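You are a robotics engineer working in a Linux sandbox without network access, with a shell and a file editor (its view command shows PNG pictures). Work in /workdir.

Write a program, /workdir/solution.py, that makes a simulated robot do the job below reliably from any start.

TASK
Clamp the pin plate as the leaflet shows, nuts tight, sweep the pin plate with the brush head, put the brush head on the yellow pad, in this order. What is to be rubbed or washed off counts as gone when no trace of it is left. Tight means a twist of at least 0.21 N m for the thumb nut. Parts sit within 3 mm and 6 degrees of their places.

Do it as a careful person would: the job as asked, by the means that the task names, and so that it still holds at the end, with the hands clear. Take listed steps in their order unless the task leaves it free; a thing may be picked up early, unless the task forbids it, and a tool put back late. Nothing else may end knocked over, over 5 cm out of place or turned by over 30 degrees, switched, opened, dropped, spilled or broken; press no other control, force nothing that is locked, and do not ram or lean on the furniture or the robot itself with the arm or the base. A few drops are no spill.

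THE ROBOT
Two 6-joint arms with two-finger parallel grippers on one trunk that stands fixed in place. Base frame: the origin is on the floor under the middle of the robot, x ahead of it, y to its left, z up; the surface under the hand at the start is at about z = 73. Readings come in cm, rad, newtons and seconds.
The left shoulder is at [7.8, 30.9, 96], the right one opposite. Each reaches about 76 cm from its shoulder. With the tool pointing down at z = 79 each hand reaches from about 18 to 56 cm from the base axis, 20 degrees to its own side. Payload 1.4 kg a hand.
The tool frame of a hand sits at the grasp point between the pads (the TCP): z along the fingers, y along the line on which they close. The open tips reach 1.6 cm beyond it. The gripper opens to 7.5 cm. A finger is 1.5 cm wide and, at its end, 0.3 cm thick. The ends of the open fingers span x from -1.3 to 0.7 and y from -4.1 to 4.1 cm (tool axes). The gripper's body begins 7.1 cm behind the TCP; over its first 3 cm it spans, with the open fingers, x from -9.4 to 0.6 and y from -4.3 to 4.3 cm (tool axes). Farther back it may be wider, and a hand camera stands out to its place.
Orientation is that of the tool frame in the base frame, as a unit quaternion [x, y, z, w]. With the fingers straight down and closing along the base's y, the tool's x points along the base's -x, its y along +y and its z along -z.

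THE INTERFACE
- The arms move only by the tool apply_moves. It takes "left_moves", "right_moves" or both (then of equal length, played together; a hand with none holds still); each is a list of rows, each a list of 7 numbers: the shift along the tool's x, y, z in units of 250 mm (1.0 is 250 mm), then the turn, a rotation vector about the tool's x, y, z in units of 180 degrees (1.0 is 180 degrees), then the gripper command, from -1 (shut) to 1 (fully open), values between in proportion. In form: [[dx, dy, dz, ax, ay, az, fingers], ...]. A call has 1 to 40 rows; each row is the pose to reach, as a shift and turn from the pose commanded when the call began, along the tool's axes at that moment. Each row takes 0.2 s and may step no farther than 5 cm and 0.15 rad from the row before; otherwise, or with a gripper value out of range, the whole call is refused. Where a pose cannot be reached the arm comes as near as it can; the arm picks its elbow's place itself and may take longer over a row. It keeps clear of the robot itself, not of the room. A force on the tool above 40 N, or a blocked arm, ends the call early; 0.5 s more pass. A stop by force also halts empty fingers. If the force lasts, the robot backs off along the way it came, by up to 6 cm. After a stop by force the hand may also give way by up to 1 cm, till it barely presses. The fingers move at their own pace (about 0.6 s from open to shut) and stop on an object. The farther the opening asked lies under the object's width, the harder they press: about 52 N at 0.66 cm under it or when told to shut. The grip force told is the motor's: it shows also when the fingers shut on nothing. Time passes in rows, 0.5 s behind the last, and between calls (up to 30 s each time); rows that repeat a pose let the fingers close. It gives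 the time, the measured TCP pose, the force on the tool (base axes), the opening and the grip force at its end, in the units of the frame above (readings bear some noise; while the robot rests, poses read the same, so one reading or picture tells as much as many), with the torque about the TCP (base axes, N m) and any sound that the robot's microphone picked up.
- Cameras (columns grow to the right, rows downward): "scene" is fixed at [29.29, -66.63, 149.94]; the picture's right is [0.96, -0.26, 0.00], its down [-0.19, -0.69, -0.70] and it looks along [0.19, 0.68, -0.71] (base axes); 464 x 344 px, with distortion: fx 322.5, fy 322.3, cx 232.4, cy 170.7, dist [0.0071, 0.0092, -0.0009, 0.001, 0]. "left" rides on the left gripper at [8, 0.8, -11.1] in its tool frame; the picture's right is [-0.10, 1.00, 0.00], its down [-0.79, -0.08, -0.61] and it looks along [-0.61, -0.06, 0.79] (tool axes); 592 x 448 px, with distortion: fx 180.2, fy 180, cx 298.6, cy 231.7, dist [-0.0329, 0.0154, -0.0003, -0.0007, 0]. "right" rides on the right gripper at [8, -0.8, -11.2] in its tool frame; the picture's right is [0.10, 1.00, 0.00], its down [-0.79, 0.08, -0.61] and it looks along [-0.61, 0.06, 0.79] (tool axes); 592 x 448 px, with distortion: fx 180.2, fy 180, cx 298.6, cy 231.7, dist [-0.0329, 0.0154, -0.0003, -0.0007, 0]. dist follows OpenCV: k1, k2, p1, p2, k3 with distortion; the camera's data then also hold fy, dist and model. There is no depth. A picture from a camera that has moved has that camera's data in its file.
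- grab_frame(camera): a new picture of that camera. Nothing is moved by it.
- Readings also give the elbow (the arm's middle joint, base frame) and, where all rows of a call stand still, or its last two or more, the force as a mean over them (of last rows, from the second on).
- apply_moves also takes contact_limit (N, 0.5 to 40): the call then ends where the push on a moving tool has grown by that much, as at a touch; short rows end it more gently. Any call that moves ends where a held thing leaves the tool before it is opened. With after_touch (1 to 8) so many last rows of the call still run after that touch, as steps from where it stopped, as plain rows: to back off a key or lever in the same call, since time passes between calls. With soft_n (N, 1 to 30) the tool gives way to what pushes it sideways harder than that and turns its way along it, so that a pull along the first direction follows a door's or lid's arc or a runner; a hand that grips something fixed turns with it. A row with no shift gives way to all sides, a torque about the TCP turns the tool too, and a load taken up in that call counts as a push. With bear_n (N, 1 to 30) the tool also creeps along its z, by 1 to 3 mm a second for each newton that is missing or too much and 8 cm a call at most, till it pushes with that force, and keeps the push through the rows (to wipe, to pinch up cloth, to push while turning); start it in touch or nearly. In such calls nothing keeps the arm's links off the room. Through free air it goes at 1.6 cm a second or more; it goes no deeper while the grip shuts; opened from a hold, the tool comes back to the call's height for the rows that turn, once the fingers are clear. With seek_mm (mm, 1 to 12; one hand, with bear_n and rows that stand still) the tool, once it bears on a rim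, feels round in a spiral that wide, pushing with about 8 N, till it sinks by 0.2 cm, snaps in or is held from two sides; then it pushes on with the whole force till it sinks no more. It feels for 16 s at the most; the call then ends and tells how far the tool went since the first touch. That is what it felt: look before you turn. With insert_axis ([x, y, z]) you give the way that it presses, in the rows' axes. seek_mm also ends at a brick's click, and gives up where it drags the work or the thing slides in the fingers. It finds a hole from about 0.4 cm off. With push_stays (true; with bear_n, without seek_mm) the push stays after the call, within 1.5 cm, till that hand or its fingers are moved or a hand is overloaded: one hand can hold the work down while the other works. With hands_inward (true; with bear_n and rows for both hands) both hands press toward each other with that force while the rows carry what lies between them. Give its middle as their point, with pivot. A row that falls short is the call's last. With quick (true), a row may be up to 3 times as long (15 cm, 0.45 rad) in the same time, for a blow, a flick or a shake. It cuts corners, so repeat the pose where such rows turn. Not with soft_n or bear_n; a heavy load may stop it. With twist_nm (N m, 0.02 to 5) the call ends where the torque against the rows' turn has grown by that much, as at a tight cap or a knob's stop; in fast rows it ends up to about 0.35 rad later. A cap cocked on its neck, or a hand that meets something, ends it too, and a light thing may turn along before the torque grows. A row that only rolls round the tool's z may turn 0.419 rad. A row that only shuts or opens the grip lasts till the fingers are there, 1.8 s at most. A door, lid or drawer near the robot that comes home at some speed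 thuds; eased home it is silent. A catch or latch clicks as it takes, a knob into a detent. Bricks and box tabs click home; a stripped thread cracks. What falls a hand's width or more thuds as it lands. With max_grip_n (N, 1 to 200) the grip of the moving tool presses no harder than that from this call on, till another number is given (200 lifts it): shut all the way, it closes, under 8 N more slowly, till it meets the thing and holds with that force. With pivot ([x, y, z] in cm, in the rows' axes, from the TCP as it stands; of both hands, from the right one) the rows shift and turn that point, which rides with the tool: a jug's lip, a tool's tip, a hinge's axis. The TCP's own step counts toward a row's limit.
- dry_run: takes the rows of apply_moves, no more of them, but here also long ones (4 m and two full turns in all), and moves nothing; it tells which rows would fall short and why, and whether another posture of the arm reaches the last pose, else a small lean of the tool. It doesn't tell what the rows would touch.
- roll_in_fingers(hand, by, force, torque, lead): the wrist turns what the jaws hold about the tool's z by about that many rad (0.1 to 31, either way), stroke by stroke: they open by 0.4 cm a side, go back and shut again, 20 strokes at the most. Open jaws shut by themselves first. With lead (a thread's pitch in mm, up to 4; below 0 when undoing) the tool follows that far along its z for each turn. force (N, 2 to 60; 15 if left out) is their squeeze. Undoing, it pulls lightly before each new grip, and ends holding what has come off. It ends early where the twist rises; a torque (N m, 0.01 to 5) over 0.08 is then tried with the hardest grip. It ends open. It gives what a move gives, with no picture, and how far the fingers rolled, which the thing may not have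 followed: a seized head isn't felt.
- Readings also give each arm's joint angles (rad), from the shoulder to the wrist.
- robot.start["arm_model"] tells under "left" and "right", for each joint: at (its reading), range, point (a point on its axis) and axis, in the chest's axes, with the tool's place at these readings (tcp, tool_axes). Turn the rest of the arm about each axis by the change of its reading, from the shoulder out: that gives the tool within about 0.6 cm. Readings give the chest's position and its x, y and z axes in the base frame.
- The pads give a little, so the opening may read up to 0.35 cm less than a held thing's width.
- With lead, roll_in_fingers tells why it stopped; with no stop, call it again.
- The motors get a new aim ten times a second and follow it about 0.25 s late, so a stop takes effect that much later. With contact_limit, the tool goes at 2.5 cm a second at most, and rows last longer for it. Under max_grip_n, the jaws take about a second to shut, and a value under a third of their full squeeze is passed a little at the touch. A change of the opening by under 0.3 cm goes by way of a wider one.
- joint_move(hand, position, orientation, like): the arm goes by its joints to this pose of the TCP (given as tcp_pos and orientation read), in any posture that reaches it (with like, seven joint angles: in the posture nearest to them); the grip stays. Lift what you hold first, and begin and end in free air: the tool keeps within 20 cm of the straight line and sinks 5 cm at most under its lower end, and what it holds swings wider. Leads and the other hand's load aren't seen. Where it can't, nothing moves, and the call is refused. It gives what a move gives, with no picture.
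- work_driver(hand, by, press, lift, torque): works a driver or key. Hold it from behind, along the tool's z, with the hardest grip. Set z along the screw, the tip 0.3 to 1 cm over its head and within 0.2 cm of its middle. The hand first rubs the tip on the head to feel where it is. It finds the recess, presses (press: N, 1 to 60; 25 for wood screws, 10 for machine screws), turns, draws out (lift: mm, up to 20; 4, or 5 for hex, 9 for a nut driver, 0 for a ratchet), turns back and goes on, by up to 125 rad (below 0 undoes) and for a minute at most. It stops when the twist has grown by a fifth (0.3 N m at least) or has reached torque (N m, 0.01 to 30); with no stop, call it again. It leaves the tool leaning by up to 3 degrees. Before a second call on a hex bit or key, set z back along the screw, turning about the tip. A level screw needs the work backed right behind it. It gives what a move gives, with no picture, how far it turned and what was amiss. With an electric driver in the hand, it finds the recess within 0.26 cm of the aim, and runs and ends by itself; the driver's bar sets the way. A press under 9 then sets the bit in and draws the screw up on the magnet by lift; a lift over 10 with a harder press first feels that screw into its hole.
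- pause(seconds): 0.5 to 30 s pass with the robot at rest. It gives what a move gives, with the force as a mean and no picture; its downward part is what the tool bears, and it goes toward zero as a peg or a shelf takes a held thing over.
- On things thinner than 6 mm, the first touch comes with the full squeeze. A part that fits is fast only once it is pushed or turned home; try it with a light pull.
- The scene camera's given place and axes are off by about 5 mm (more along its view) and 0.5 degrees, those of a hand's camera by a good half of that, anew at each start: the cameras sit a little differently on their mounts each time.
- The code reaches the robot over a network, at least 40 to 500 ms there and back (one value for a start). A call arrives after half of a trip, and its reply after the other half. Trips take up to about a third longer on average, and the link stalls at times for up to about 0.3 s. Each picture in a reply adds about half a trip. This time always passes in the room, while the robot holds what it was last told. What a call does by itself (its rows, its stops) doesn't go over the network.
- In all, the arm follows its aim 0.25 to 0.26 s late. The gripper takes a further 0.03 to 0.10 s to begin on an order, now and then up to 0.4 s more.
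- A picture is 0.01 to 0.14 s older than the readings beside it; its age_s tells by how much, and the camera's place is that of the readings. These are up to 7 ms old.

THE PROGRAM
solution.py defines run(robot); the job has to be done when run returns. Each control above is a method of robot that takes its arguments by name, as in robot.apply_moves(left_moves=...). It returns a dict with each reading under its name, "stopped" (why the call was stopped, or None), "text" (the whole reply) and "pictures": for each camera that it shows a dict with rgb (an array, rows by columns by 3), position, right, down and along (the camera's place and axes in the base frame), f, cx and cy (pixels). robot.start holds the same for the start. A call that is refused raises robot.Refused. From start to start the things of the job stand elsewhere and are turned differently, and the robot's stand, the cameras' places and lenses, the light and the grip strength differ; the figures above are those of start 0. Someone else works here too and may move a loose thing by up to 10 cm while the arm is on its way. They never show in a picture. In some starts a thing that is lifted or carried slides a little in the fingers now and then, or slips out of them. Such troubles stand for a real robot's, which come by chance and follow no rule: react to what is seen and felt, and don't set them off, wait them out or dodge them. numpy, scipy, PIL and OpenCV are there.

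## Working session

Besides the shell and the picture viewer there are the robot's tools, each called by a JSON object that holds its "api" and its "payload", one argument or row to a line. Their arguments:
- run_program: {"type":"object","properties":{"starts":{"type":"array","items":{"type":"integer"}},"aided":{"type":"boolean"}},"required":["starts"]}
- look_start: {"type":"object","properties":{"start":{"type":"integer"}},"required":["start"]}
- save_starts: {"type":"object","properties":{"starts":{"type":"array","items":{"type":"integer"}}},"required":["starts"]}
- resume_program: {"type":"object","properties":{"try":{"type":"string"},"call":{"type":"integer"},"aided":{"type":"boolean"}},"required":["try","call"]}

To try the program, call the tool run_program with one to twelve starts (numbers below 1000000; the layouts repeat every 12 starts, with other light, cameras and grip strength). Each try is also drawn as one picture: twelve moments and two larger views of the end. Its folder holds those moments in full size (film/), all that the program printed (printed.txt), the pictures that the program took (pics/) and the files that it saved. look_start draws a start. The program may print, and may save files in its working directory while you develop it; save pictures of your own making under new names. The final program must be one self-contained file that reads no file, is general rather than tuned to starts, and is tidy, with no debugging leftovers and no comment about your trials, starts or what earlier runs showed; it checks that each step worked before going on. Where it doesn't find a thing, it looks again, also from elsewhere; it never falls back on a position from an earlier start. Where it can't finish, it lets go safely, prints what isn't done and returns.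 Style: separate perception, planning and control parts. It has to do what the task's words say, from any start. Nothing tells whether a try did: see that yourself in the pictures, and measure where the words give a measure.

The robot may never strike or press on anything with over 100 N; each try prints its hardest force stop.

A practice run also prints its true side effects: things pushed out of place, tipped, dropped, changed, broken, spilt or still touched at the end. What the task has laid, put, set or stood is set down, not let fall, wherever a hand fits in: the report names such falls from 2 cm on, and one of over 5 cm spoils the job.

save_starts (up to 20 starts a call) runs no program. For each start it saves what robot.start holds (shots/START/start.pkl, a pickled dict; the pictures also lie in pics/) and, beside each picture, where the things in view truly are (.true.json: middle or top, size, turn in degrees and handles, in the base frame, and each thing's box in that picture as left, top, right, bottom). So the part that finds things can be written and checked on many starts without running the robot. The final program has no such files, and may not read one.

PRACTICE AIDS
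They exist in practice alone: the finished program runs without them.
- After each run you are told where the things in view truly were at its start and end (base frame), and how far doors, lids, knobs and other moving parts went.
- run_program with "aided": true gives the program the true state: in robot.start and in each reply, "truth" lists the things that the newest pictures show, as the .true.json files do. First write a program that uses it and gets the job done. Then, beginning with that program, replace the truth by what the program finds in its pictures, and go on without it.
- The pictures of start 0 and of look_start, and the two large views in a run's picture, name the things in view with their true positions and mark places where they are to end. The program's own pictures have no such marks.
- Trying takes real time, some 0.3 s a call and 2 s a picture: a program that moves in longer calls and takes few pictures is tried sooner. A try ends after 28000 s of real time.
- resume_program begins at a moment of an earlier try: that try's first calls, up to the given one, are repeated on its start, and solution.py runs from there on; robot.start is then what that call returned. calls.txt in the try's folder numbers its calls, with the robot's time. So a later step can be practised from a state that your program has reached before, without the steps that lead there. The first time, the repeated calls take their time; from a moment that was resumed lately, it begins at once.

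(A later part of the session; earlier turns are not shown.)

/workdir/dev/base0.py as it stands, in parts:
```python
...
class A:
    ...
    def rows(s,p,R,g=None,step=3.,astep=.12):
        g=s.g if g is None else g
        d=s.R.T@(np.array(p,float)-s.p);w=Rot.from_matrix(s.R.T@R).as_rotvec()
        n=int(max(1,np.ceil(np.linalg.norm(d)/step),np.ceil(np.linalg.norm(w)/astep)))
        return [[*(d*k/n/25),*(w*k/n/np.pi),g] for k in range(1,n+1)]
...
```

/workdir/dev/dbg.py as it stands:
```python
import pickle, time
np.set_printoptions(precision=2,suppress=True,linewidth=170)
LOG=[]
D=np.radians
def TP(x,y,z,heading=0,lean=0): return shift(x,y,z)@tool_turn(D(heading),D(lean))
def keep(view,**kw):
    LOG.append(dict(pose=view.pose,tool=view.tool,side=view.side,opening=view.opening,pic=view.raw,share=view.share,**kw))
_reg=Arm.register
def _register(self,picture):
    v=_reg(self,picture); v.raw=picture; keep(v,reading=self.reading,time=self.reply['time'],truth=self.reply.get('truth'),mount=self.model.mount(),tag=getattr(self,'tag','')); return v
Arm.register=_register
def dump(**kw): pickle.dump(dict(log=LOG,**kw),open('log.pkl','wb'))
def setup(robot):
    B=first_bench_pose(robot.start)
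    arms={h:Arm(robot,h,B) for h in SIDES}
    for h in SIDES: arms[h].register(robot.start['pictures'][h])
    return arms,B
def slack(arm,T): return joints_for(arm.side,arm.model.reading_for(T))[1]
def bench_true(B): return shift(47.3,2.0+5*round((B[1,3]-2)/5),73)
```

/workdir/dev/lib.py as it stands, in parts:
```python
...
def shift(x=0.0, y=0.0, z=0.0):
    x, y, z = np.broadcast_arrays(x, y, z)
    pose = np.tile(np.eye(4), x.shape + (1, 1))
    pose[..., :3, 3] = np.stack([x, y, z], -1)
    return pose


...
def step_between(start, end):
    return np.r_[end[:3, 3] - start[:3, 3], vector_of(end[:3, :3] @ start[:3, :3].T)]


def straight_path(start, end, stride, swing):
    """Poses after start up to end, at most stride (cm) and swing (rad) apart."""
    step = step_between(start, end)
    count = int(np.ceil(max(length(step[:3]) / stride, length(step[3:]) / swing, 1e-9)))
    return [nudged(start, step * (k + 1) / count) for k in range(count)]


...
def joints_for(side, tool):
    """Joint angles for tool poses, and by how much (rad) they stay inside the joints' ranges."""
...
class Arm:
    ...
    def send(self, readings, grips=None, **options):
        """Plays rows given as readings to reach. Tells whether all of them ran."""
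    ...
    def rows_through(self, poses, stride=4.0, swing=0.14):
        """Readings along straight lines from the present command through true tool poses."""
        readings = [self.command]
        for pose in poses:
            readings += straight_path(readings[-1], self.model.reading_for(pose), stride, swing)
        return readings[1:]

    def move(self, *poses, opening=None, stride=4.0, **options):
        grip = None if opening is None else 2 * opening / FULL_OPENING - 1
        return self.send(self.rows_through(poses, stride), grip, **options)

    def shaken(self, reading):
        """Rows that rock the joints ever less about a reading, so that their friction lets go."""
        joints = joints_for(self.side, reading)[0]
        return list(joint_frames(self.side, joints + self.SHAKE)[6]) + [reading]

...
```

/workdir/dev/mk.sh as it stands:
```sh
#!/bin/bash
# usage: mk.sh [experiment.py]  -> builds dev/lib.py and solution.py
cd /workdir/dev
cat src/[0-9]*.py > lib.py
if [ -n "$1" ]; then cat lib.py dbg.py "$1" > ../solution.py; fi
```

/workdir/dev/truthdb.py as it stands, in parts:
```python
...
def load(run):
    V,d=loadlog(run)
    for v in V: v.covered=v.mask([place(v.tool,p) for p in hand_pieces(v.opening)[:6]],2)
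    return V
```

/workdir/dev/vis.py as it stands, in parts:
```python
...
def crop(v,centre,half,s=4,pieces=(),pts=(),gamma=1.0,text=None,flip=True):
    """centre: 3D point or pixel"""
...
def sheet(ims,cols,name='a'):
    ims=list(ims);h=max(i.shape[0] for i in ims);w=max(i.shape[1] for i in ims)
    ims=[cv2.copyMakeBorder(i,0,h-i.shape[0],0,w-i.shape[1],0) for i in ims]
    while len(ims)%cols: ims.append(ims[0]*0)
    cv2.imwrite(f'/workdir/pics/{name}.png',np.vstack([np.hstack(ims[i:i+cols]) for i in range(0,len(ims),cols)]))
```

View /workdir/start0/pics/000_scene.png

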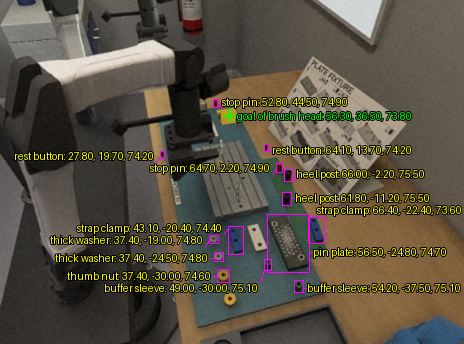

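```bash
cd /workdir; ls pics runs/012_start9 runs/012_start9/film; cat runs/012_start9/calls.txt | head -30; python -c "
import json
d=json.load(open('shots/0/pics/000_scene.true.json')) if __import__('os').path.exists('shots/0/pics/000_scene.true.json') else None
print(d.keys())
for t in d['things']: print(t)
"; ls shots/0 shots/0/pics
```

```text
pics:
a.png
a0.png
a1.png
a2.png
a3.png
b.png
leaf.png
ref.png
scene_0.png
scene_4.png
scene_8.png

runs/012_start9:
calls.txt
film
film.png
log.pkl
pics
printed.txt
solution.py

runs/012_start9/film:
00_0s.png
01_7s.png
02_20s.png
03_30s.png
04_42s.png
05_49s.png
06_63s.png
07_69s.png
08_81s.png
09_86s.png
10_115s.png
11_121s.png
1 2.2 s apply_moves
2 2.5 s grab_frame
3 4.5 s apply_moves
4 4.8 s grab_frame
5 7.0 s apply_moves
6 7.2 s grab_frame
7 9.2 s apply_moves
8 9.5 s grab_frame
9 15.3 s apply_moves
10 15.6 s grab_frame
11 17.5 s apply_moves
12 17.8 s grab_frame
13 20.4 s apply_moves
14 22.0 s apply_moves
15 29.6 s apply_moves
16 29.9 s grab_frame
17 31.8 s apply_moves
18 34.2 s apply_moves
19 35.4 s apply_moves
20 37.2 s apply_moves
21 37.5 s grab_frame
22 38.8 s apply_moves
23 40.2 s apply_moves
24 41.8 s apply_moves
25 42.0 s grab_frame
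26 48.8 s apply_moves
27 49.1 s grab_frame
28 51.1 s apply_moves
29 51.3 s grab_frame
30 54.2 s apply_moves
dict_keys(['time_s', 'things'])
{'name': 'locating pin', 'centre': [58.3, 30.7, 75.6], 'size': [1.4, 1.4, 3.6], 'yaw': 150.0, 'tilt': 0, 'foot_top_z': [73.8, 77.4]}
{'name': 'locating pin', 'centre': [52.3, 35.0, 75.6], 'size': [1.4, 1.4, 3.6], 'yaw': 34.0, 'tilt': 0, 'foot_top_z': [73.8, 77.4]}
{'name': 'rest button', 'centre': [27.8, 19.7, 74.2], 'size': [1.4, 1.4, 2.4], 'yaw': -18.0, 'tilt': 0, 'foot_top_z': [73.0, 75.4], 'box': [160, 151, 164, 158]}
{'name': 'rest button', 'centre': [64.1, 13.7, 74.2], 'size': [1.4, 1.4, 2.4], 'yaw': 35.0, 'tilt': 0, 'foot_top_z': [73.0, 75.4], 'box': [264, 144, 268, 151]}
{'name': 'stop pin', 'centre': [52.8, 44.5, 74.9], 'size': [1.9, 1.9, 3.9], 'yaw': -1.0, 'tilt': 0, 'foot_top_z': [73.0, 76.9], 'box': [213, 99, 218, 107]}
{'name': 'stop pin', 'centre': [64.7, 2.2, 74.9], 'size': [1.9, 1.9, 3.9], 'yaw': 43.0, 'tilt': 0, 'foot_top_z': [73.0, 76.9], 'box': [276, 163, 282, 172]}
{'name': 'pin plate', 'centre': [56.5, -24.8, 74.7], 'size': [16.0, 5.6, 1.8], 'yaw': -90.0, 'tilt': 0, 'foot_top_z': [73.8, 75.6], 'box': [267, 214, 309, 272]}
{'name': 'heel post', 'centre': [61.8, -11.2, 75.5], 'size': [2.2, 2.2, 5.0], 'yaw': 66.0, 'tilt': 0, 'foot_top_z': [73.0, 78.0], 'box': [282, 192, 291, 205]}
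{'name': 'buffer sleeve', 'centre': [49.0, -30.0, 75.1], 'size': [1.8, 1.8, 2.6], 'yaw': -90.0, 'tilt': 0, 'foot_top_z': [73.8, 76.4], 'box': [264, 259, 271, 270]}
{'name': 'strap clamp', 'centre': [43.1, -20.4, 74.4], 'size': [7.8, 2.3, 1.2], 'yaw': 90.0, 'tilt': 0, 'foot_top_z': [73.8, 75.0], 'box': [228, 226, 243, 254]}
{'name': 'thick washer', 'centre': [37.4, -19.0, 74.8], 'size': [2.3, 2.3, 0.5], 'yaw': -90.0, 'tilt': 0, 'foot_top_z': [74.6, 75.1], 'box': [209, 235, 218, 243]}
{'name': 'heel post', 'centre': [66.0, -2.2, 75.5], 'size': [2.2, 2.2, 5.0], 'yaw': 174.0, 'tilt': 0, 'foot_top_z': [73.0, 78.0], 'box': [284, 169, 292, 181]}
{'name': 'buffer sleeve', 'centre': [54.2, -37.5, 75.1], 'size': [1.8, 1.8, 2.6], 'yaw': -123.0, 'tilt': 0, 'foot_top_z': [73.8, 76.4], 'box': [294, 280, 303, 292]}
{'name': 'strap clamp', 'centre': [66.4, -22.4, 73.6], 'size': [7.8, 2.3, 1.2], 'yaw': 81.0, 'tilt': 0, 'foot_top_z': [73.0, 74.2], 'box': [308, 217, 324, 243]}
{'name': 'thick washer', 'centre': [37.4, -24.5, 74.8], 'size': [2.3, 2.3, 0.5], 'yaw': -90.0, 'tilt': 0, 'foot_top_z': [74.6, 75.1], 'box': [214, 252, 223, 261]}
{'name': 'thumb nut', 'centre': [37.4, -30.0, 74.6], 'size': [2.9, 2.9, 1.6], 'yaw': -90.0, 'tilt': 0, 'foot_top_z': [73.8, 75.4], 'box': [217, 269, 229, 282]}
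shots/0:
pics
start.pkl

shots/0/pics:
000_left.json
000_left.png
000_left.true.json
000_right.json
000_right.png
000_right.true.json
000_scene.json
000_scene.png
000_scene.true.json
```

```bash
cd /workdir/dev; ./mk.sh; cat > t.py <<'E'
from truthdb import *
V=load('011_start26')
print(len(V),[v.side for v in V])
sheet([crop(v,(296,224),(296,224),1) for v in [V[i] for i in (2,3,4,5,8,9,10,11,12)]],3)
E
OMP_NUM_THREADS=1 python t.py
```

```text
14 ['left', 'right', 'right', 'right', 'right', 'right', 'right', 'right', 'left', 'left', 'left', 'left', 'left', 'left']
```

View /workdir/pics/leaf.png

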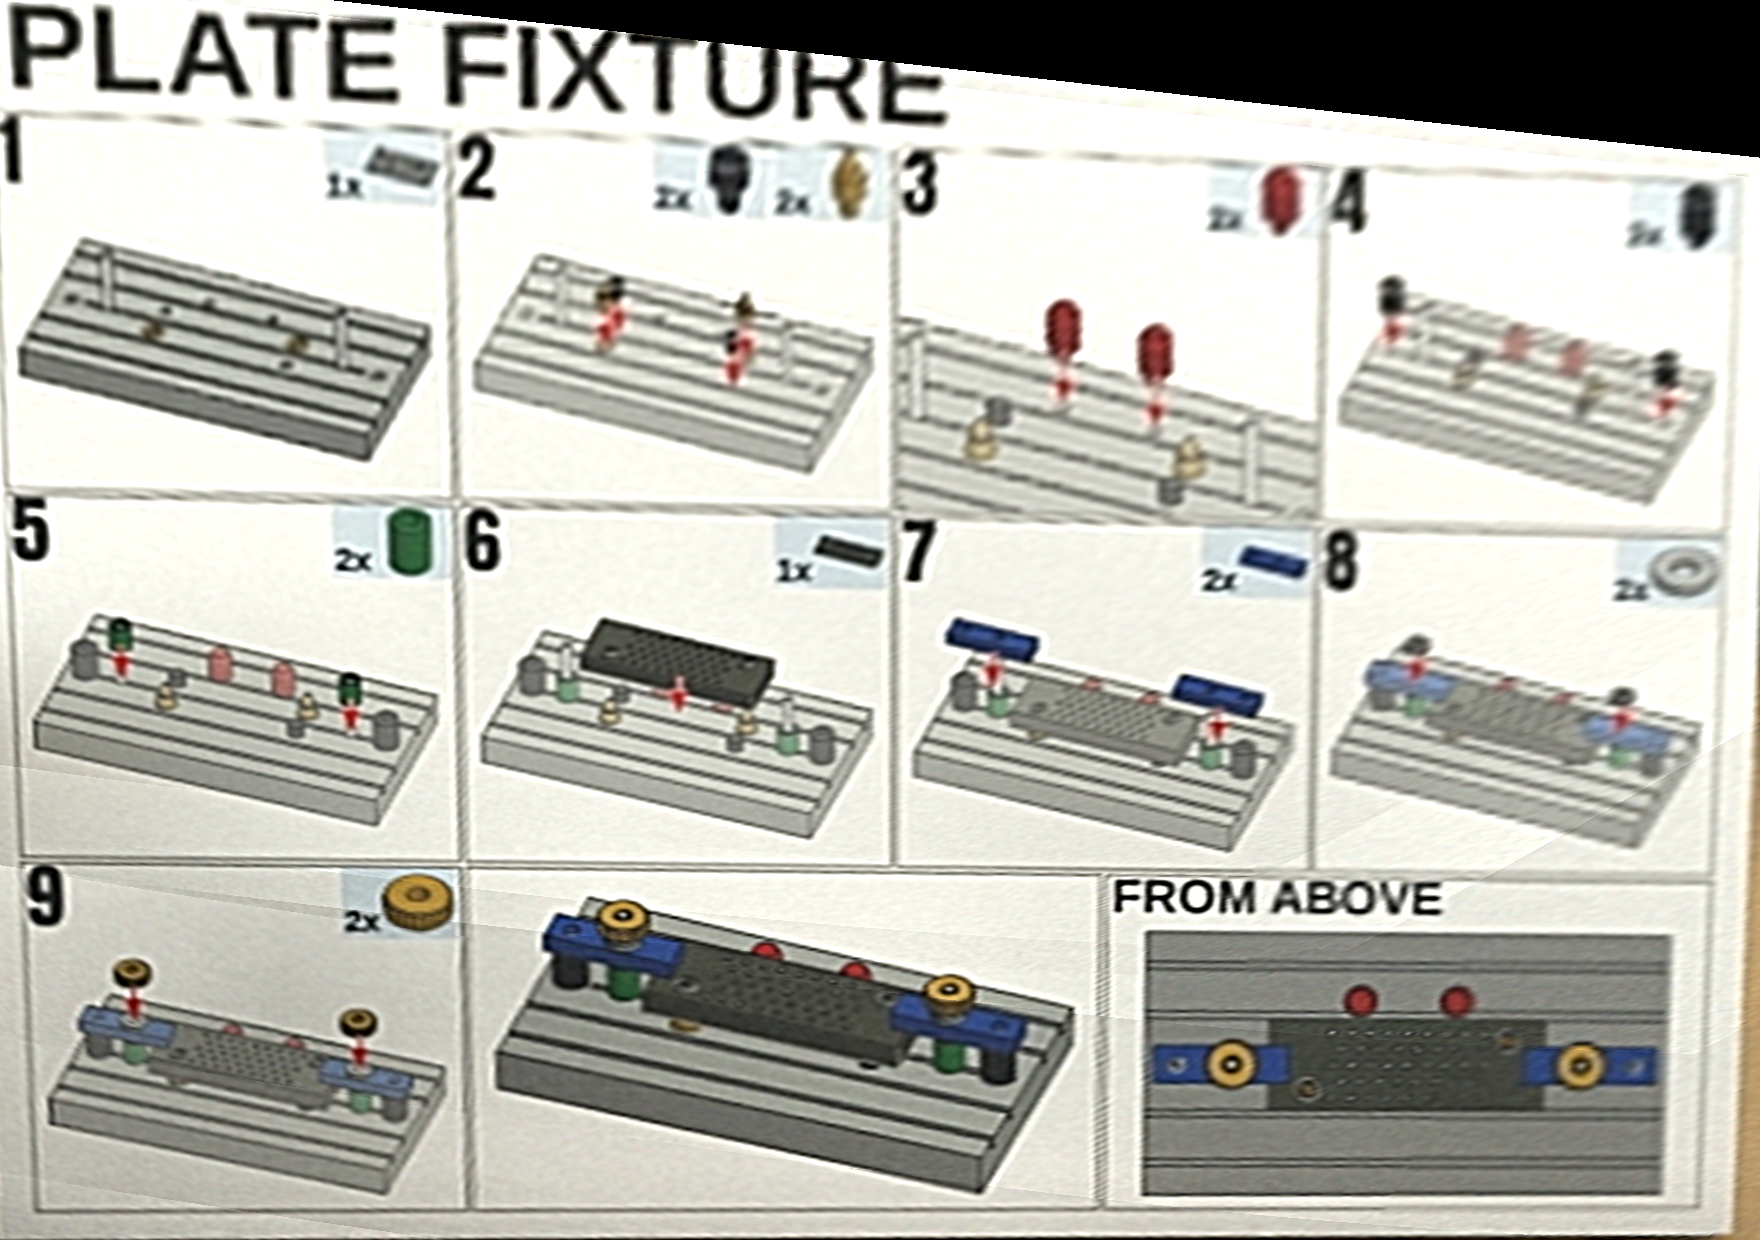

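View /workdir/pics/a.png

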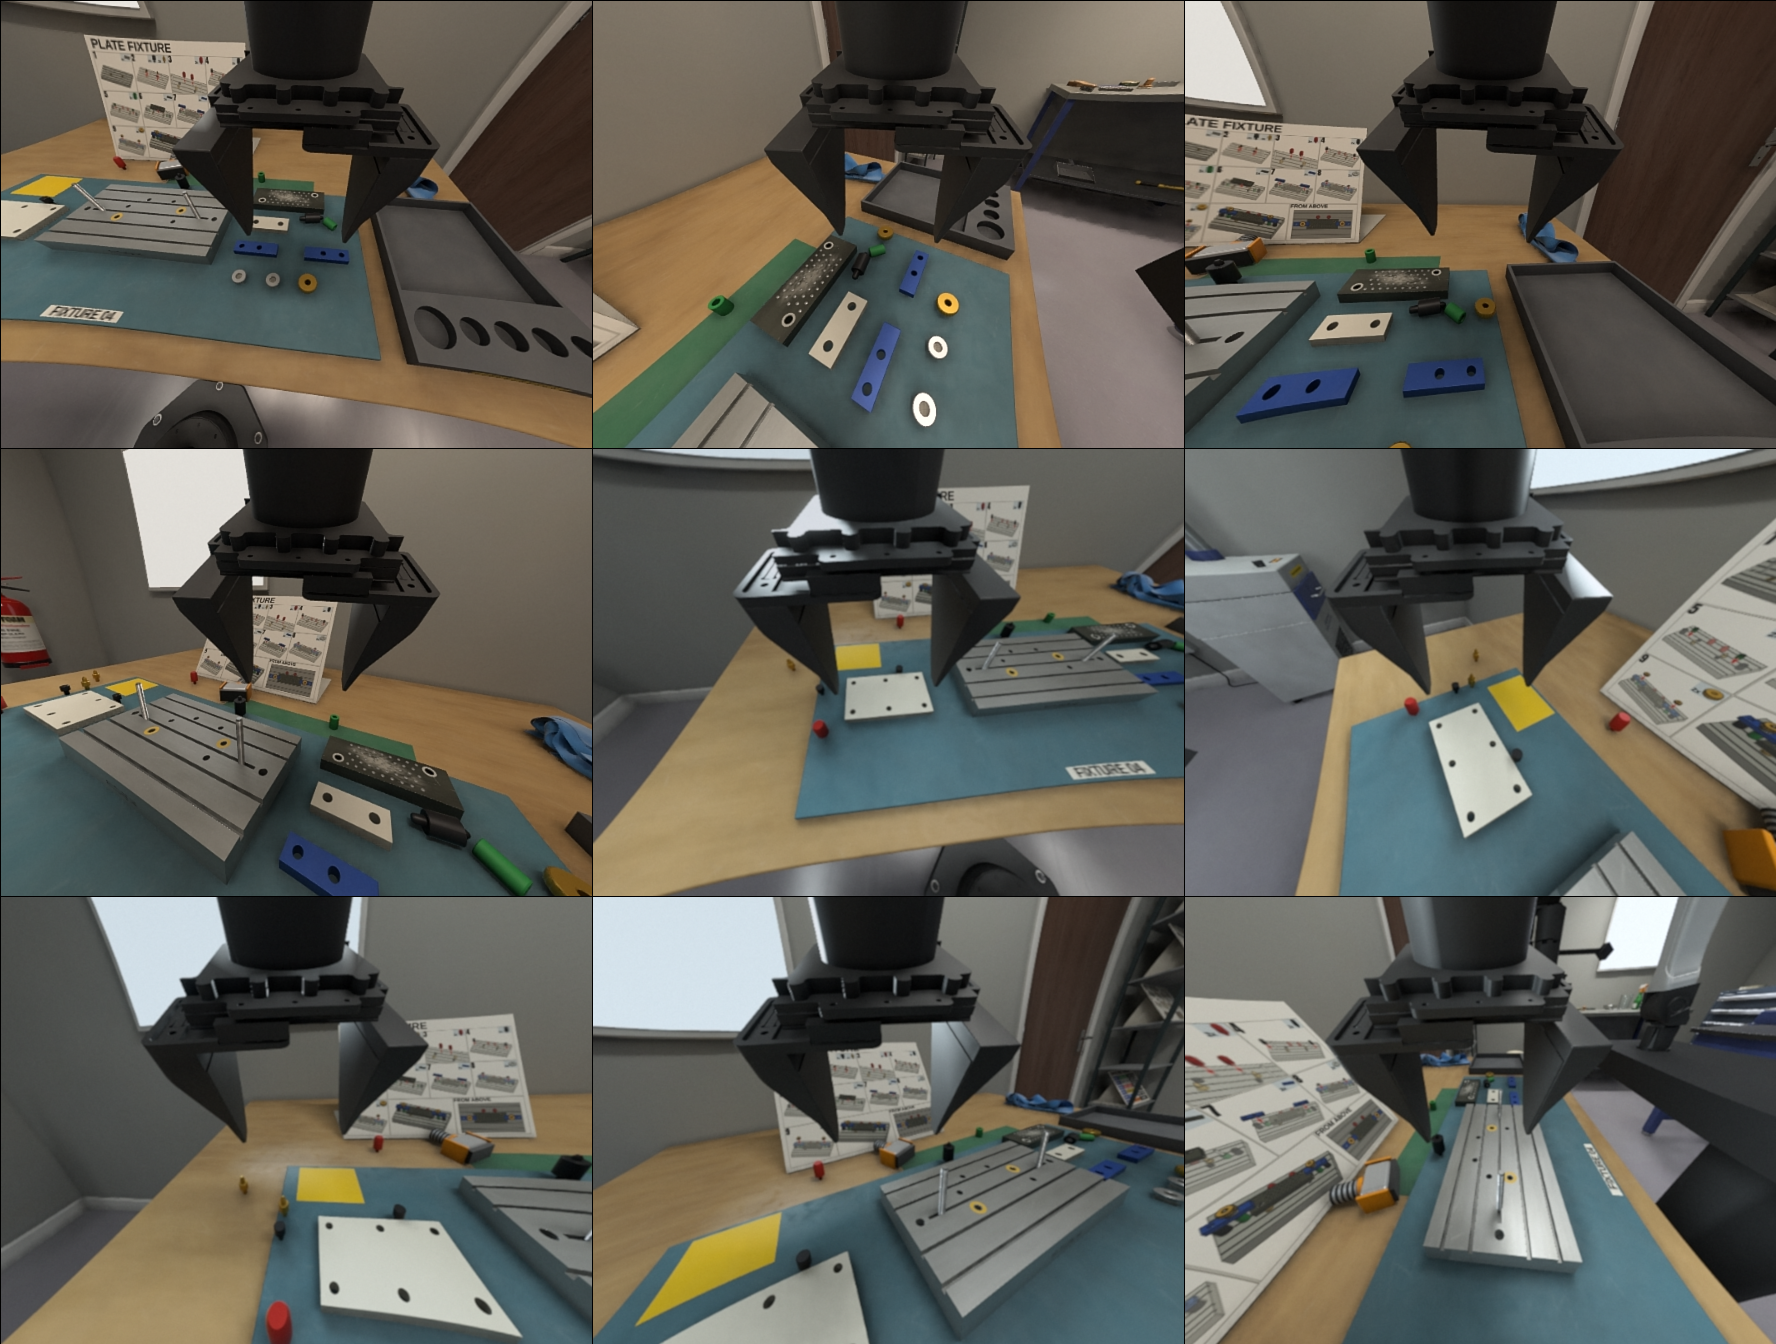

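```bash
cd /workdir/dev; cat fr.py fr2.py e1.py | head -120; ls ../runs/008_start4 ../runs/009_start4 ../runs/010_start4
```

```text
from ba import *
from kin0 import Kin,J
np.set_printoptions(precision=2,suppress=True,linewidth=190)
st,log=pickle.load(open('../runs/006_start10/log.pkl','rb'))
for h in('right',):
    k=Kin(st,h);qp=k.q0
    for hh,p,R,r,pic in log:
        if hh!=h: continue
        q=np.array(r[h+'_joint angles'])[J];qc=k.ik(p,R,q);tp,tR,ax,pt=k.fk(q)
        Jm=np.r_[np.cross(ax,tp-pt).T/100,ax.T];tau=Jm.T@np.r_[r[h+'_force'],r[h+'_moment']]
        print(q-qp,(q-qc)*1000,tau);qp=q
from ba import *
from kin0 import Kin,J
np.set_printoptions(precision=1,suppress=True,linewidth=190)
for run in('007_start4',):
    st,log=pickle.load(open(f'../runs/{run}/log.pkl','rb'));h='right'
    k=Kin(st,h)
    for tag,p,R,r in log[:58]:
        q=np.array(r[h+'_joint angles'])[J];qc=k.ik(p,R,q)
        mp=np.array(r[h+'_tcp_pos']);mR=Rot.from_quat(r[h+'_orientation']).as_matrix();qm=k.ik(mp,mR,q)
        if tag=='go':q0=q
        print(tag,(p-log[0][1])*10,(mp-log[0][1])*10,'qc',(qc-q0)*1000,'q',(q-q0)*1000,r[h+'_force'])
def run(robot):
    arms,B=setup(robot);L,R=arms['left'],arms['right']
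    def go(a,T,op=None):
        s=slack(a,T)
        if s<.03: print('unreachable',a.side,T[:3,3],s); return False
        ok=a.move(T,opening=op); return True
    go(R,TP(-10,-14,22,10,0));R.look()
    go(L,TP(-10,30,24,-30,10));L.look()
    go(L,TP(-3,17,22,-45,35),0);L.look()
    for T,op in [(TP(-12,-4,14,0,0),7.5),(TP(-12,0,14,90,20),7.5),(TP(-12,0,14,90,50),3),(TP(-8,-2,14,0,50),7.5),(TP(-14,-6,14,-65,0),7.5),(TP(-16,-4,13,0,-20),2)]:
        if go(R,T,op): R.send([R.command]*3);R.look();L.look()
    go(R,TP(-10,-24,22,10,0),7.5)
    for a,y in((R,-1),(L,1)):
        go(a,TP(-6,y*22,20,-y*20,10),7.5)
        go(a,TP(-4,y*5,14,-y*60,-5));a.tag='fingers'
        for op in(7.5,5,3,1.4,0):
            a.send([a.command]*5,2*op/7.5-1);a.look();print(op,a.opening)
        go(a,TP(-10,y*28,22,0,0),7.5)
    dump()
../runs/008_start4:
calls.txt
film
film.png
pics
printed.txt
solution.py

../runs/009_start4:
calls.txt
film
film.png
log.pkl
pics
printed.txt
solution.py

../runs/010_start4:
calls.txt
film
film.png
log.pkl
pics
printed.txt
solution.py
```

```bash
cd /workdir/dev; cat > e4.py <<'E'
def run(robot):
    arms,B=setup(robot);rng=np.random.default_rng(1);out=[]
    for h,T in(('left',TP(0,8,16,-25,15)),('left',TP(0,10,16,-25,0)),('right',TP(12,-20,16,10,35))):
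        a=arms[h];rows=a.rows_through([T]);a.send(rows+a.shaken(rows[-1]));c0=a.command
        out.append((h,'shake',a.command,a.reading,a.force,a.reply[h+'_joint angles']))
        p=np.zeros(3)
        for k in range(22):
            p=.6*p+rng.normal(size=3)*.25
            a.send(straight_path(a.command,shift(*p)@c0,.3,.1))
            out.append((h,'step',a.command,a.reading,a.force,a.reply[h+'_joint angles']))
        for k in range(3):
            a.send([shift(z=1)@c0,c0]+a.shaken(c0));out.append((h,'shake',a.command,a.reading,a.force,a.reply[h+'_joint angles']))
        a.move(TP(-14,32 if h=='left' else -32,20))
    pickle.dump(out,open('fr.pkl','wb'))
E
cat phys.py e4.py > x.py; ./mk.sh x.py
```

```text
(no output)
```

{"api": "run_program", "payload": {
  "starts": [0,9,4],
  "aided": true
}}

```text
start 0: the program ran to its end; ended at 132 s after 81 calls; force stops 0; side effects: none; picture: runs/013_start0/film.png
truly, at the start (base frame, cm): locating pin middle [58.3, 30.7, 75.6], turned 150.0 degrees; locating pin middle [52.3, 35.0, 75.6], turned 34.0 degrees; rest button middle [27.8, 19.7, 74.2], turned -18.0 degrees; rest button middle [64.1, 13.7, 74.2], turned 35.0 degrees; stop pin middle [52.8, 44.5, 74.9], turned -1.0 degrees; stop pin middle [64.7, 2.2, 74.9], turned 43.0 degrees; pin plate middle [56.5, -24.8, 74.7], turned -90.0 degrees; heel post middle [61.8, -11.2, 75.5], turned 66.0 degrees; buffer sleeve middle [49.0, -30.0, 75.1], turned -90.0 degrees; strap clamp middle [43.1, -20.4, 74.4], turned 90.0 degrees; thick washer middle [37.4, -19.0, 74.8], turned -90.0 degrees; heel post middle [66.0, -2.2, 75.5], turned 174.0 degrees; buffer sleeve middle [54.2, -37.5, 75.1], turned -123.0 degrees; strap clamp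 middle [66.4, -22.4, 73.6], turned 81.0 degrees; thick washer middle [37.4, -24.5, 74.8], turned -90.0 degrees; thumb nut middle [37.4, -30.0, 74.6], turned -90.0 degrees
truly, at the end (base frame, cm): locating pin middle [58.3, 30.7, 75.6], turned 150.0 degrees; locating pin middle [52.3, 35.0, 75.6], turned 34.0 degrees; rest button middle [27.8, 19.7, 74.2], turned -18.0 degrees; rest button middle [64.1, 13.7, 74.2], turned 35.0 degrees; stop pin middle [52.8, 44.5, 74.9], turned -1.0 degrees; stop pin middle [64.7, 2.2, 74.9], turned 43.0 degrees; pin plate middle [56.5, -24.8, 74.7], turned -90.0 degrees; heel post middle [61.8, -11.2, 75.5], turned 66.0 degrees; buffer sleeve middle [49.0, -30.0, 75.1], turned -90.0 degrees; strap clamp middle [43.1, -20.4, 74.4], turned 90.0 degrees; thick washer middle [37.4, -19.0, 74.8], turned -90.0 degrees; heel post middle [66.0, -2.2, 75.5], turned 174.0 degrees; buffer sleeve middle [54.2, -37.5, 75.1], turned -123.0 degrees; strap clamp middle [66.4, -22.4, 73.6], turned 81.0 degrees; thick washer middle [37.4, -24.5, 74.8], turned -90.0 degrees; thumb nut middle [37.4, -30.0, 74.6], turned -90.0 degrees

start 9: the program ran to its end; ended at 132 s after 81 calls; force stops 0; side effects: none; picture: runs/013_start9/film.png
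truly, at the start (base frame, cm): locating pin middle [50.6, 38.7, 75.6], turned 128.0 degrees; locating pin middle [59.1, 18.3, 75.6], turned -39.0 degrees; rest button middle [64.9, 10.7, 74.2], turned -11.0 degrees; rest button middle [54.3, 40.0, 75.0], turned 86.0 degrees; stop pin middle [44.4, 43.3, 75.7], turned 134.0 degrees; stop pin middle [61.6, 34.2, 74.9], turned -2.0 degrees; pin plate middle [56.5, -24.8, 74.7], turned -90.0 degrees; heel post middle [66.7, 7.1, 75.5], turned -89.0 degrees; buffer sleeve middle [58.0, -9.7, 75.1], turned -164.0 degrees; strap clamp middle [43.1, -20.4, 74.4], turned 90.0 degrees; thick washer middle [37.4, -19.0, 74.8], turned -90.0 degrees; heel post middle [60.4, -4.9, 76.3], turned -48.0 degrees; buffer sleeve middle [65.0, -19.2, 74.3], turned 178.0 degrees; strap clamp middle [43.1, -33.1, 74.4], turned -90.0 degrees; thick washer middle [37.4, -24.5, 74.8], turned -90.0 degrees; thumb nut middle [37.4, -30.0, 74.6], turned -90.0 degrees
truly, at the end (base frame, cm): locating pin middle [50.6, 38.7, 75.6], turned 128.0 degrees; locating pin middle [59.1, 18.3, 75.6], turned -39.0 degrees; rest button middle [64.9, 10.7, 74.2], turned -11.0 degrees; rest button middle [54.3, 40.0, 75.0], turned 86.0 degrees; stop pin middle [44.4, 43.3, 75.7], turned 134.0 degrees; stop pin middle [61.6, 34.2, 74.9], turned -2.0 degrees; pin plate middle [56.5, -24.8, 74.7], turned -90.0 degrees; heel post middle [66.7, 7.1, 75.5], turned -89.0 degrees; strap clamp middle [43.1, -20.4, 74.4], turned 90.0 degrees; thick washer middle [37.4, -19.0, 74.8], turned -90.0 degrees; heel post middle [60.4, -4.9, 76.3], turned -48.0 degrees; buffer sleeve middle [65.0, -19.2, 74.3], turned 178.0 degrees; strap clamp middle [43.1, -33.1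, 74.4], turned -90.0 degrees; thick washer middle [37.4, -24.5, 74.8], turned -90.0 degrees; thumb nut middle [37.4, -30.0, 74.6], turned -90.0 degrees; thumb nut middle [58.5, -39.0, 74.6], turned 71.0 degrees

start 4: the program ran to its end; ended at 116 s after 81 calls; force stops 0; side effects: none; picture: runs/013_start4/film.png
truly, at the start (base frame, cm): locating pin middle [60.5, 11.3, 75.6], turned 172.0 degrees; locating pin middle [65.7, 18.2, 74.8], turned 68.0 degrees; rest button middle [58.5, 15.9, 75.0], turned -71.0 degrees; rest button middle [51.0, 43.3, 75.0], turned -36.0 degrees; stop pin middle [40.9, 42.7, 75.7], turned -35.0 degrees; stop pin middle [59.1, -0.2, 75.7], turned -124.0 degrees; pin plate middle [56.5, -24.8, 74.7], turned -90.0 degrees; heel post middle [48.1, -27.4, 76.3], turned -95.0 degrees; buffer sleeve middle [66.1, -8.7, 74.3], turned 121.0 degrees; strap clamp middle [43.1, -20.4, 74.4], turned 90.0 degrees; thick washer middle [37.4, -19.0, 74.8], turned -90.0 degrees; heel post middle [65.1, -27.1, 75.5], turned -54.0 degrees; buffer sleeve middle [48.8, -39.1, 75.1], turned 120.0 degrees; strap clamp middle [43.1, -33.1, 74.4], turned -90.0 degrees; thick washer middle [37.4, -24.5, 74.8], turned -90.0 degrees; thumb nut middle [37.4, -30.0, 74.6], turned -90.0 degrees
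truly, at the end (base frame, cm): locating pin middle [60.5, 11.3, 75.6], turned 172.0 degrees; locating pin middle [65.7, 18.2, 74.8], turned 68.0 degrees; rest button middle [58.5, 15.9, 75.0], turned -71.0 degrees; rest button middle [51.0, 43.3, 75.0], turned -36.0 degrees; stop pin middle [40.9, 42.7, 75.7], turned -35.0 degrees; stop pin middle [59.1, -0.2, 75.7], turned -124.0 degrees; pin plate middle [56.5, -24.8, 74.7], turned -90.0 degrees; heel post middle [48.1, -27.4, 76.3], turned -95.0 degrees; buffer sleeve middle [66.1, -8.7, 74.3], turned 121.0 degrees; strap clamp middle [43.1, -20.4, 74.4], turned 90.0 degrees; thick washer middle [37.4, -19.0, 74.8], turned -90.0 degrees; heel post middle [65.1, -27.1, 75.5], turned -54.0 degrees; buffer sleeve middle [48.8, -39.1, 75.1], turned 120.0 degrees; strap clamp middle [43.1, -33.1, 74.4], turned -90.0 degrees; thick washer middle [37.4, -24.5, 74.8], turned -90.0 degrees; thumb nut middle [37.4, -30.0, 74.6], turned -90.0 degrees
```

```bash
cd /workdir/dev; cat > t.py <<'E'
from vis import *
np.set_printoptions(precision=1,suppress=True,linewidth=190)
for s in (0,9,4):
    out=pickle.load(open(f'../runs/013_start{s}/fr.pkl','rb'))
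    for b in range(3):
        o=out[b*26:(b+1)*26];h=o[0][0]
        qc=np.array([joints_for(h,e[2])[0] for e in o]);q=np.array([joints_for(h,e[3])[0] for e in o])
        e=(qc-q)*1000
        if s==0 and b==0:
            for k in range(26): print(o[k][1],(qc[k]-qc[0])*1000,(q[k]-qc[0])*1000,e[k])
        print(s,h,'lag min',e.min(0),'max',e.max(0),'shake',e[[0,23,24,25]].mean(0),e[[0,23,24,25]].std(0))
E
OMP_NUM_THREADS=1 python t.py
```

```text
shake [0. 0. 0. 0. 0. 0.] [ 0.2 -0.7  4.  -0.3  1.7  1.1] [-0.2  0.7 -4.   0.3 -1.7 -1.1]
step [ 4.9 -1.2 -1.3  2.3  1.2  4.7] [ 4.6 -2.7  9.9 -4.2  2.5  3.5] [  0.3   1.5 -11.1   6.6  -1.3   1.2]
step [  4.2 -18.6  24.6  -6.1   1.1   4. ] [  2.7 -19.7  30.2  -7.5   2.3   3.6] [ 1.4  1.1 -5.6  1.4 -1.3  0.4]
step [  4.  -19.9  25.6  -5.8   1.    3.9] [  3.  -20.3  32.3  -9.1   2.4   3.9] [ 1.   0.5 -6.8  3.2 -1.4  0. ]
step [  3.3 -10.    6.8   3.1   0.8   3.2] [  1.4 -19.8  21.8  -9.4   1.5   3. ] [  1.8   9.7 -15.   12.5  -0.7   0.2]
step [ -0.7 -11.7  18.3  -6.6  -0.2  -0.6] [ -1.1 -18.5  27.4 -12.3   2.1   2.3] [ 0.4  6.8 -9.1  5.7 -2.3 -3. ]
step [ 1.3 -0.9  3.7 -2.9  0.3  1.2] [  0.5  -7.6  14.4 -10.3   2.5   3.9] [  0.7   6.7 -10.7   7.4  -2.2  -2.6]
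step [-2.4 -6.9 12.8 -5.8 -0.6 -2.3] [ -2.3  -9.8  23.1 -14.3   0.6   3.2] [ -0.2   2.9 -10.3   8.5  -1.2  -5.6]
step [  4.2 -14.8  15.4  -0.7   1.1   4.1] [  2.  -12.1  21.7 -10.5   1.2   3. ] [ 2.2 -2.8 -6.3  9.8 -0.1  1. ]
step [-13.6 -25.4  38.3 -12.5  -3.5 -13.1] [-13.7 -22.2  42.2 -15.2   1.4  -6.4] [ 0.1 -3.1 -3.8  2.7 -4.8 -6.7]
step [ -8.1 -20.8  30.2  -9.1  -2.1  -7.9] [ -9.5 -23.2  38.6 -16.7   0.4  -5.9] [ 1.4  2.4 -8.5  7.6 -2.5 -1.9]
step [ -5.   14.5 -23.2   8.9  -1.3  -4.8] [ -7.1   7.4 -10.8  -4.2   1.2  -5.5] [  2.1   7.1 -12.5  13.2  -2.5   0.6]
step [  5.1  24.9 -47.9  22.8   1.3   4.9] [  1.8  17.2 -36.5   8.    0.1  -0.4] [  3.3   7.7 -11.4  14.8   1.2   5.3]
step [ -6.2  17.9 -35.4  17.7  -1.6  -6. ] [ -7.   17.6 -30.   11.1   1.3  -1.6] [ 0.8  0.3 -5.4  6.6 -2.9 -4.4]
step [ -9.4  19.1 -28.5   9.7  -2.4  -9.1] [-11.   17.4 -23.    6.9  -0.9  -3.4] [ 1.7  1.7 -5.5  2.8 -1.5 -5.7]
step [-10.4  15.7 -23.2   7.9  -2.6 -10. ] [-11.1  17.  -22.    6.3  -0.9  -3.5] [ 0.7 -1.3 -1.2  1.6 -1.8 -6.5]
step [ -5.8  10.9 -11.3   0.6  -1.5  -5.6] [-7.1  9.8 -2.3 -4.4  0.4 -1.6] [ 1.3  1.1 -9.   5.  -1.9 -4. ]
step [  2.3   7.4 -11.4   4.    0.6   2.2] [-0.3  6.5 -3.4 -4.   0.1 -3. ] [ 2.5  0.9 -8.1  8.   0.5  5.2]
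step [  2.9  -6.4  16.4 -10.    0.8   2.8] [  0.4  -3.   17.1 -10.6  -0.4  -0.3] [ 2.5 -3.4 -0.7  0.6  1.2  3.2]
step [ -1.3   8.8 -20.6  11.8  -0.3  -1.3] [ -1.8   0.7 -10.6   0.7   0.2   0. ] [  0.5   8.1 -10.   11.1  -0.5  -1.3]
step [ -6.9  11.9 -20.3   8.7  -1.8  -6.7] [ -8.2   5.9 -12.5   1.4   0.   -2.5] [ 1.3  6.  -7.9  7.2 -1.8 -4.1]
step [-2.7  7.8 -3.4 -4.3 -0.7 -2.6] [-5.4  5.8  2.5 -7.   0.  -2.3] [ 2.8  2.  -5.9  2.7 -0.7 -0.3]
step [ -3.4  -6.4  21.1 -14.6  -0.9  -3.3] [ -4.8  -7.9  31.9 -22.7   0.2  -1.7] [  1.4   1.6 -10.8   8.1  -1.   -1.6]
shake [-0.  0.  0.  0.  0. -0.] [-0.3  2.3  2.6 -1.8  1.8  2.6] [ 0.3 -2.3 -2.6  1.8 -1.8 -2.6]
shake [-0.  0.  0.  0. -0. -0.] [-1.9 -1.9  3.7 -4.  -2.2 -0.3] [ 1.9  1.9 -3.7  4.   2.2  0.3]
shake [-0.  0. -0.  0. -0. -0.] [-2.2 -1.7  5.3 -6.1 -2.   1.7] [ 2.2  1.7 -5.3  6.1  2.  -1.7]
0 left lag min [ -0.2  -3.4 -15.    0.3  -4.8  -6.7] max [ 3.3  9.7 -0.7 14.8  2.2  5.3] shake [ 1.   0.5 -3.9  3.   0.2 -1.3] [1.  1.7 1.  2.2 1.9 1.1]
0 left lag min [ -0.5 -12.  -28.6 -11.5  -0.2  -5.2] max [ 4.3 13.5 19.  16.4  3.1  4.7] shake [ 0.5 -1.  -1.5  1.7  1.2 -0.4] [ 0.6  6.5 12.5  8.   0.9  2. ]
0 right lag min [ -1.4 -10.2  -7.7  -9.7  -7.4  -5.4] max [ 2.9  3.6  9.2 11.1  4.4  5. ] shake [ 0.2 -1.5  2.3  0.2 -3.  -0.5] [0.3 0.8 2.5 2.4 1.2 0.9]
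9 left lag min [-3.1 -7.  -9.8 -8.6 -4.3 -4.5] max [2.2 6.  5.8 6.1 5.2 4.5] shake [ 0.3  1.9 -3.1  1.4  0.4  1.4] [1.2 2.1 4.6 3.5 2.8 1.4]
9 left lag min [ -1.5 -10.5 -18.3 -17.8  -2.7  -5.5] max [ 2.8  6.7 20.5  7.1  2.4  8.2] shake [ 0.2 -0.4 -3.1  0.  -1.   1.3] [0.7 4.1 9.8 3.7 1.7 1.4]
9 right lag min [ -2.6  -1.6 -17.7  -2.9  -7.3  -4.1] max [ 2.8  9.7  3.3 14.6  5.3  6. ] shake [ 0.5  3.1 -7.6  4.2  0.3 -1. ] [1.1 0.8 7.5 4.7 2.  1.4]
4 left lag min [ -2.   -8.2  -2.2 -11.7  -6.   -4.5] max [ 2.2  3.3 10.9  2.9  2.4  7.7] shake [ 0.6 -0.7  3.4 -1.6  0.1 -0.5] [0.8 0.3 2.4 1.8 1.5 1.1]
4 left lag min [ -3.3 -10.7 -15.2  -7.7  -4.   -5.2] max [ 2.6  9.6  9.7 11.6  0.9  8.9] shake [ 0.7 -3.6  2.9 -1.7 -0.6 -1.3] [0.8 3.2 4.3 4.  1.5 0.7]
4 right lag min [ -0.8  -8.9 -10.5 -14.3  -1.4  -6. ] max [3.1 7.8 9.7 7.5 6.7 4.6] shake [ 0.9  0.7 -0.2 -0.6  1.5 -0.7] [0.4 1.7 2.7 1.5 1.8 0.4]
```

```bash
cd /workdir/dev; cat > t.py <<'E'
from vis import *
np.set_printoptions(precision=1,suppress=True,linewidth=190)
for s in (0,9,4):
    out=pickle.load(open(f'../runs/013_start{s}/fr.pkl','rb'))
    for b in range(3):
        o=out[b*26:(b+1)*26];h=o[0][0]
        qc=np.array([joints_for(h,e[2])[0] for e in o]);q=np.array([joints_for(h,e[3])[0] for e in o])
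        qr=np.array([np.array(e[5])[[0,1,3,4,5,6]] for e in o])
        if s==9 and b==0:
            print(q[0]*1000,qr[0]*1000)
            sg=np.sign([np.corrcoef(q[:,j],qr[:,j])[0,1] for j in range(6)]);print(sg)
            for k in range(26): print(o[k][1],(o[k][2]-o[0][2])[:3,3]*10,step_between(o[k][2],o[k][3])[:3]*10,(qc[k]-qc[0])*1000,sg*(qr[k]-qr[0])*1000)
        E=np.array([step_between(e[2],e[3]) for e in o])*[10,10,10,1000,1000,1000]
        print(s,h,'steps',E[1:23].mean(0),E[1:23].std(0),'shake',E[[0,23,24,25]].mean(0),E[[0,23,24,25]].std(0))
E
OMP_NUM_THREADS=1 python t.py
```

```text
0 left steps [-0.7 -0.5 -0.9 -1.4 -0.7 -3. ] [0.5 0.5 1.1 2.1 4.  3. ] shake [-0.4 -0.2 -0.8  0.6  0.1 -2.2] [0.3 0.4 0.6 0.3 3.2 1.1]
0 left steps [-0.4 -0.6 -0.7  1.9 -1.6 -2.3] [0.9 0.6 1.2 1.7 4.  2.3] shake [-0.  -0.  -0.8  1.4  0.3 -1. ] [0.3 0.3 0.4 1.  2.1 1.6]
0 right steps [ 0.1 -0.6 -1.2 -1.   1.5 -1.6] [0.9 0.6 1.6 1.9 5.5 2.8] shake [ 0.7 -0.4  0.  -1.8 -1.4 -2.3] [0.1 0.1 0.5 1.  0.9 1. ]
[-466.7  656.5 1285.7  881.3    0.3   -2.9] [ 466.  656. 1286.  881. 1571.    3.]
[-1.  1.  1.  1. -1. -1.]
shake [0. 0. 0.] [-0.4  0.4 -0.7] [0. 0. 0. 0. 0. 0.] [-0.  0.  0.  0. -0. -0.]
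step [0.9 2.1 0.8] [ 0.5 -0.7  0.3] [ 4.9 -1.1 -1.5  2.6  1.5  4.6] [ 3.  0. -8.  4. -0.  1.]
step [-2.7  3.5  1.6] [-0.9  0.7 -1.8] [  4.2 -18.3  23.5  -5.2   1.3   4. ] [  3. -12.  18.   4.  -0.   1.]
step [-3.   3.6  1.9] [-1.1  0.3 -1.7] [  4.  -19.5  24.4  -4.9   1.3   3.8] [  2. -14.  18.   4.  -0.   1.]
step [-1.1  2.2  2.5] [ 0.1 -0.3  0.5] [ 3.3 -9.8  6.1  3.7  1.   3.1] [  2. -10.   4.   4.  -0.   1.]
step [-2.5  0.9  0.3] [-0.7  0.4  0.9] [ -0.7 -11.5  17.7  -6.2  -0.2  -0.6] [ -2. -10.  11.   2.  -0.  -0.]
step [ 0.   0.6 -0.6] [-0.2  1.1  1.1] [ 1.3 -0.9  3.7 -2.8  0.4  1.2] [ 2. -3.  0.  2. -0.  1.]
step [-1.9 -0.3 -0.3] [0.2 1.1 0.4] [-2.4 -6.9 12.5 -5.7 -0.8 -2.3] [-2. -3.  4.  2. -0. -0.]
step [-1.9  3.1  2.3] [ 0.1 -0.3 -2.3] [  4.2 -14.5  14.4   0.    1.3   4. ] [ 2. -5.  7.  4. -0.  1.]
step [-7.9 -2.9  1. ] [-1.4  0.4 -1.7] [-13.6 -25.1  37.2 -12.1  -4.3 -12.9] [-14. -19.  32.  -3.  -2.  -7.]
step [-5.8 -1.2  1.1] [-0.2 -0.4 -0.2] [ -8.2 -20.6  29.2  -8.6  -2.6  -7.7] [ -9. -19.  25.  -5.  -0.  -7.]
step [ 1.8 -3.5 -0.3] [-0.6 -0.5  1.1] [ -5.   14.2 -22.4   8.2  -1.6  -4.8] [ -7.   9. -21.   6.  -0.  -7.]
step [ 6.2 -0.5  1.5] [-0.6 -0.6  0.6] [  5.1  24.7 -46.8  22.1   1.6   4.9] [  2.  21. -45.  20.  -0.  -0.]
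step [ 2.4 -4.4  1.3] [ 0.  -0.8 -0.1] [ -6.2  17.7 -34.4  16.8  -1.9  -5.9] [ -9.  21. -42.  20.  -0.  -4.]
step [ 1.7 -5.7 -0.9] [-1.3  0.2 -0.4] [ -9.4  18.7 -27.2   8.6  -2.9  -8.9] [-10.  21. -33.  16.  -0.  -6.]
step [ 0.9 -5.8 -0.8] [-1.5  0.8 -1.9] [-10.4  15.4 -22.2   6.9  -3.3  -9.9] [-10.  21. -26.  14.  -0.  -6.]
step [ 0.8 -3.4 -1.7] [-0.9  0.3 -1.8] [ -5.9  10.6 -10.6  -0.1  -1.8  -5.6] [ -7.  19. -21.  11.  -0.  -4.]
step [ 1.9  0.2 -0.2] [-1.1 -0.3 -1.8] [  2.3   7.3 -11.1   3.8   0.7   2.2] [ -0.  14. -17.  11.  -0.  -2.]
step [-0.9  1.9 -1.4] [-1.2  0.3 -1.1] [ 3.  -6.4 16.1 -9.7  0.9  2.8] [ 2.  2.  4.  4. -0. -2.]
step [ 1.7 -1.5  1.4] [ 0.1 -0.8  1.1] [ -1.3   8.7 -20.2  11.4  -0.4  -1.2] [ -3.   7. -24.  13.  -0.  -2.]
step [ 1.  -4.   0.1] [-0.3 -0.3  0.8] [ -6.9  11.7 -19.6   7.9  -2.2  -6.6] [ -9.  12. -24.  13.  -0.  -4.]
step [ 0.7 -1.7 -2.4] [-1.3 -0.7  0.4] [-2.7  7.5 -2.8 -4.7 -0.8 -2.6] [ -7.  11. -14.   7.  -0.  -4.]
step [-2.3 -0.5 -2.6] [-1.  -0.2 -1.5] [ -3.4  -6.4  21.  -14.6  -1.1  -3.2] [-5.  2.  9. -1. -0. -4.]
shake [0. 0. 0.] [-0.4 -0.1  0.2] [ 0.  0. -0.  0.  0.  0.] [-3.  4. -8.  9. -5. -2.]
shake [ 0. -0.  0.] [-0.1 -0.1  0.7] [-0.  0.  0.  0. -0. -0.] [-2.  0. -5.  2. -0. -4.]
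shake [-0.  0. -0.] [-0.9  0.3 -0.3] [-0. -0.  0. -0.  0.  0.] [-2. -2.  2.  0. -2. -4.]
9 left steps [-0.6 -0.  -0.4 -0.4  3.8 -0.4] [0.6 0.6 1.2 2.5 4.4 2.8] shake [-0.4  0.1  0.  -0.1 -0.1  1.2] [0.3 0.2 0.5 2.6 0.8 1. ]
9 left steps [-0.6 -0.  -0.6  2.5  3.   1.6] [0.9 0.6 1.4 2.3 5.3 3.3] shake [-0.8  0.  -0.9  0.5  3.7  1.1] [1.  0.5 1.1 0.7 4.2 0.9]
9 right steps [-0.8 -0.3 -0.9 -0.7 -0.2 -0.2] [0.7 0.6 1.5 1.7 5.1 3.3] shake [-0.8 -0.4 -0.6  0.7  0.4 -1.1] [0.9 0.5 1.7 0.8 2.5 1.7]
4 left steps [-0.7 -0.2 -0.7 -0.1  6.   0.8] [0.7 0.6 1.3 2.4 4.8 3. ] shake [ 0.4 -0.4  0.6 -0.3 -1.1 -1. ] [0.5 0.5 0.5 0.7 2.6 0.9]
4 left steps [-0.4 -0.  -0.7 -0.7  3.   1.5] [1.  0.5 1.2 2.5 5.2 2.7] shake [-0.1 -0.3 -0.8  0.5  2.3 -2. ] [0.2 0.3 0.6 2.  2.6 0. ]
4 right steps [-0.3 -0.  -0.7  1.6  3.6  0.3] [0.9 0.4 1.5 1.4 5.8 3.7] shake [-0.1 -0.2  0.2  1.5  0.4 -0.5] [0.3 0.4 0.5 1.3 1.1 1.3]
```

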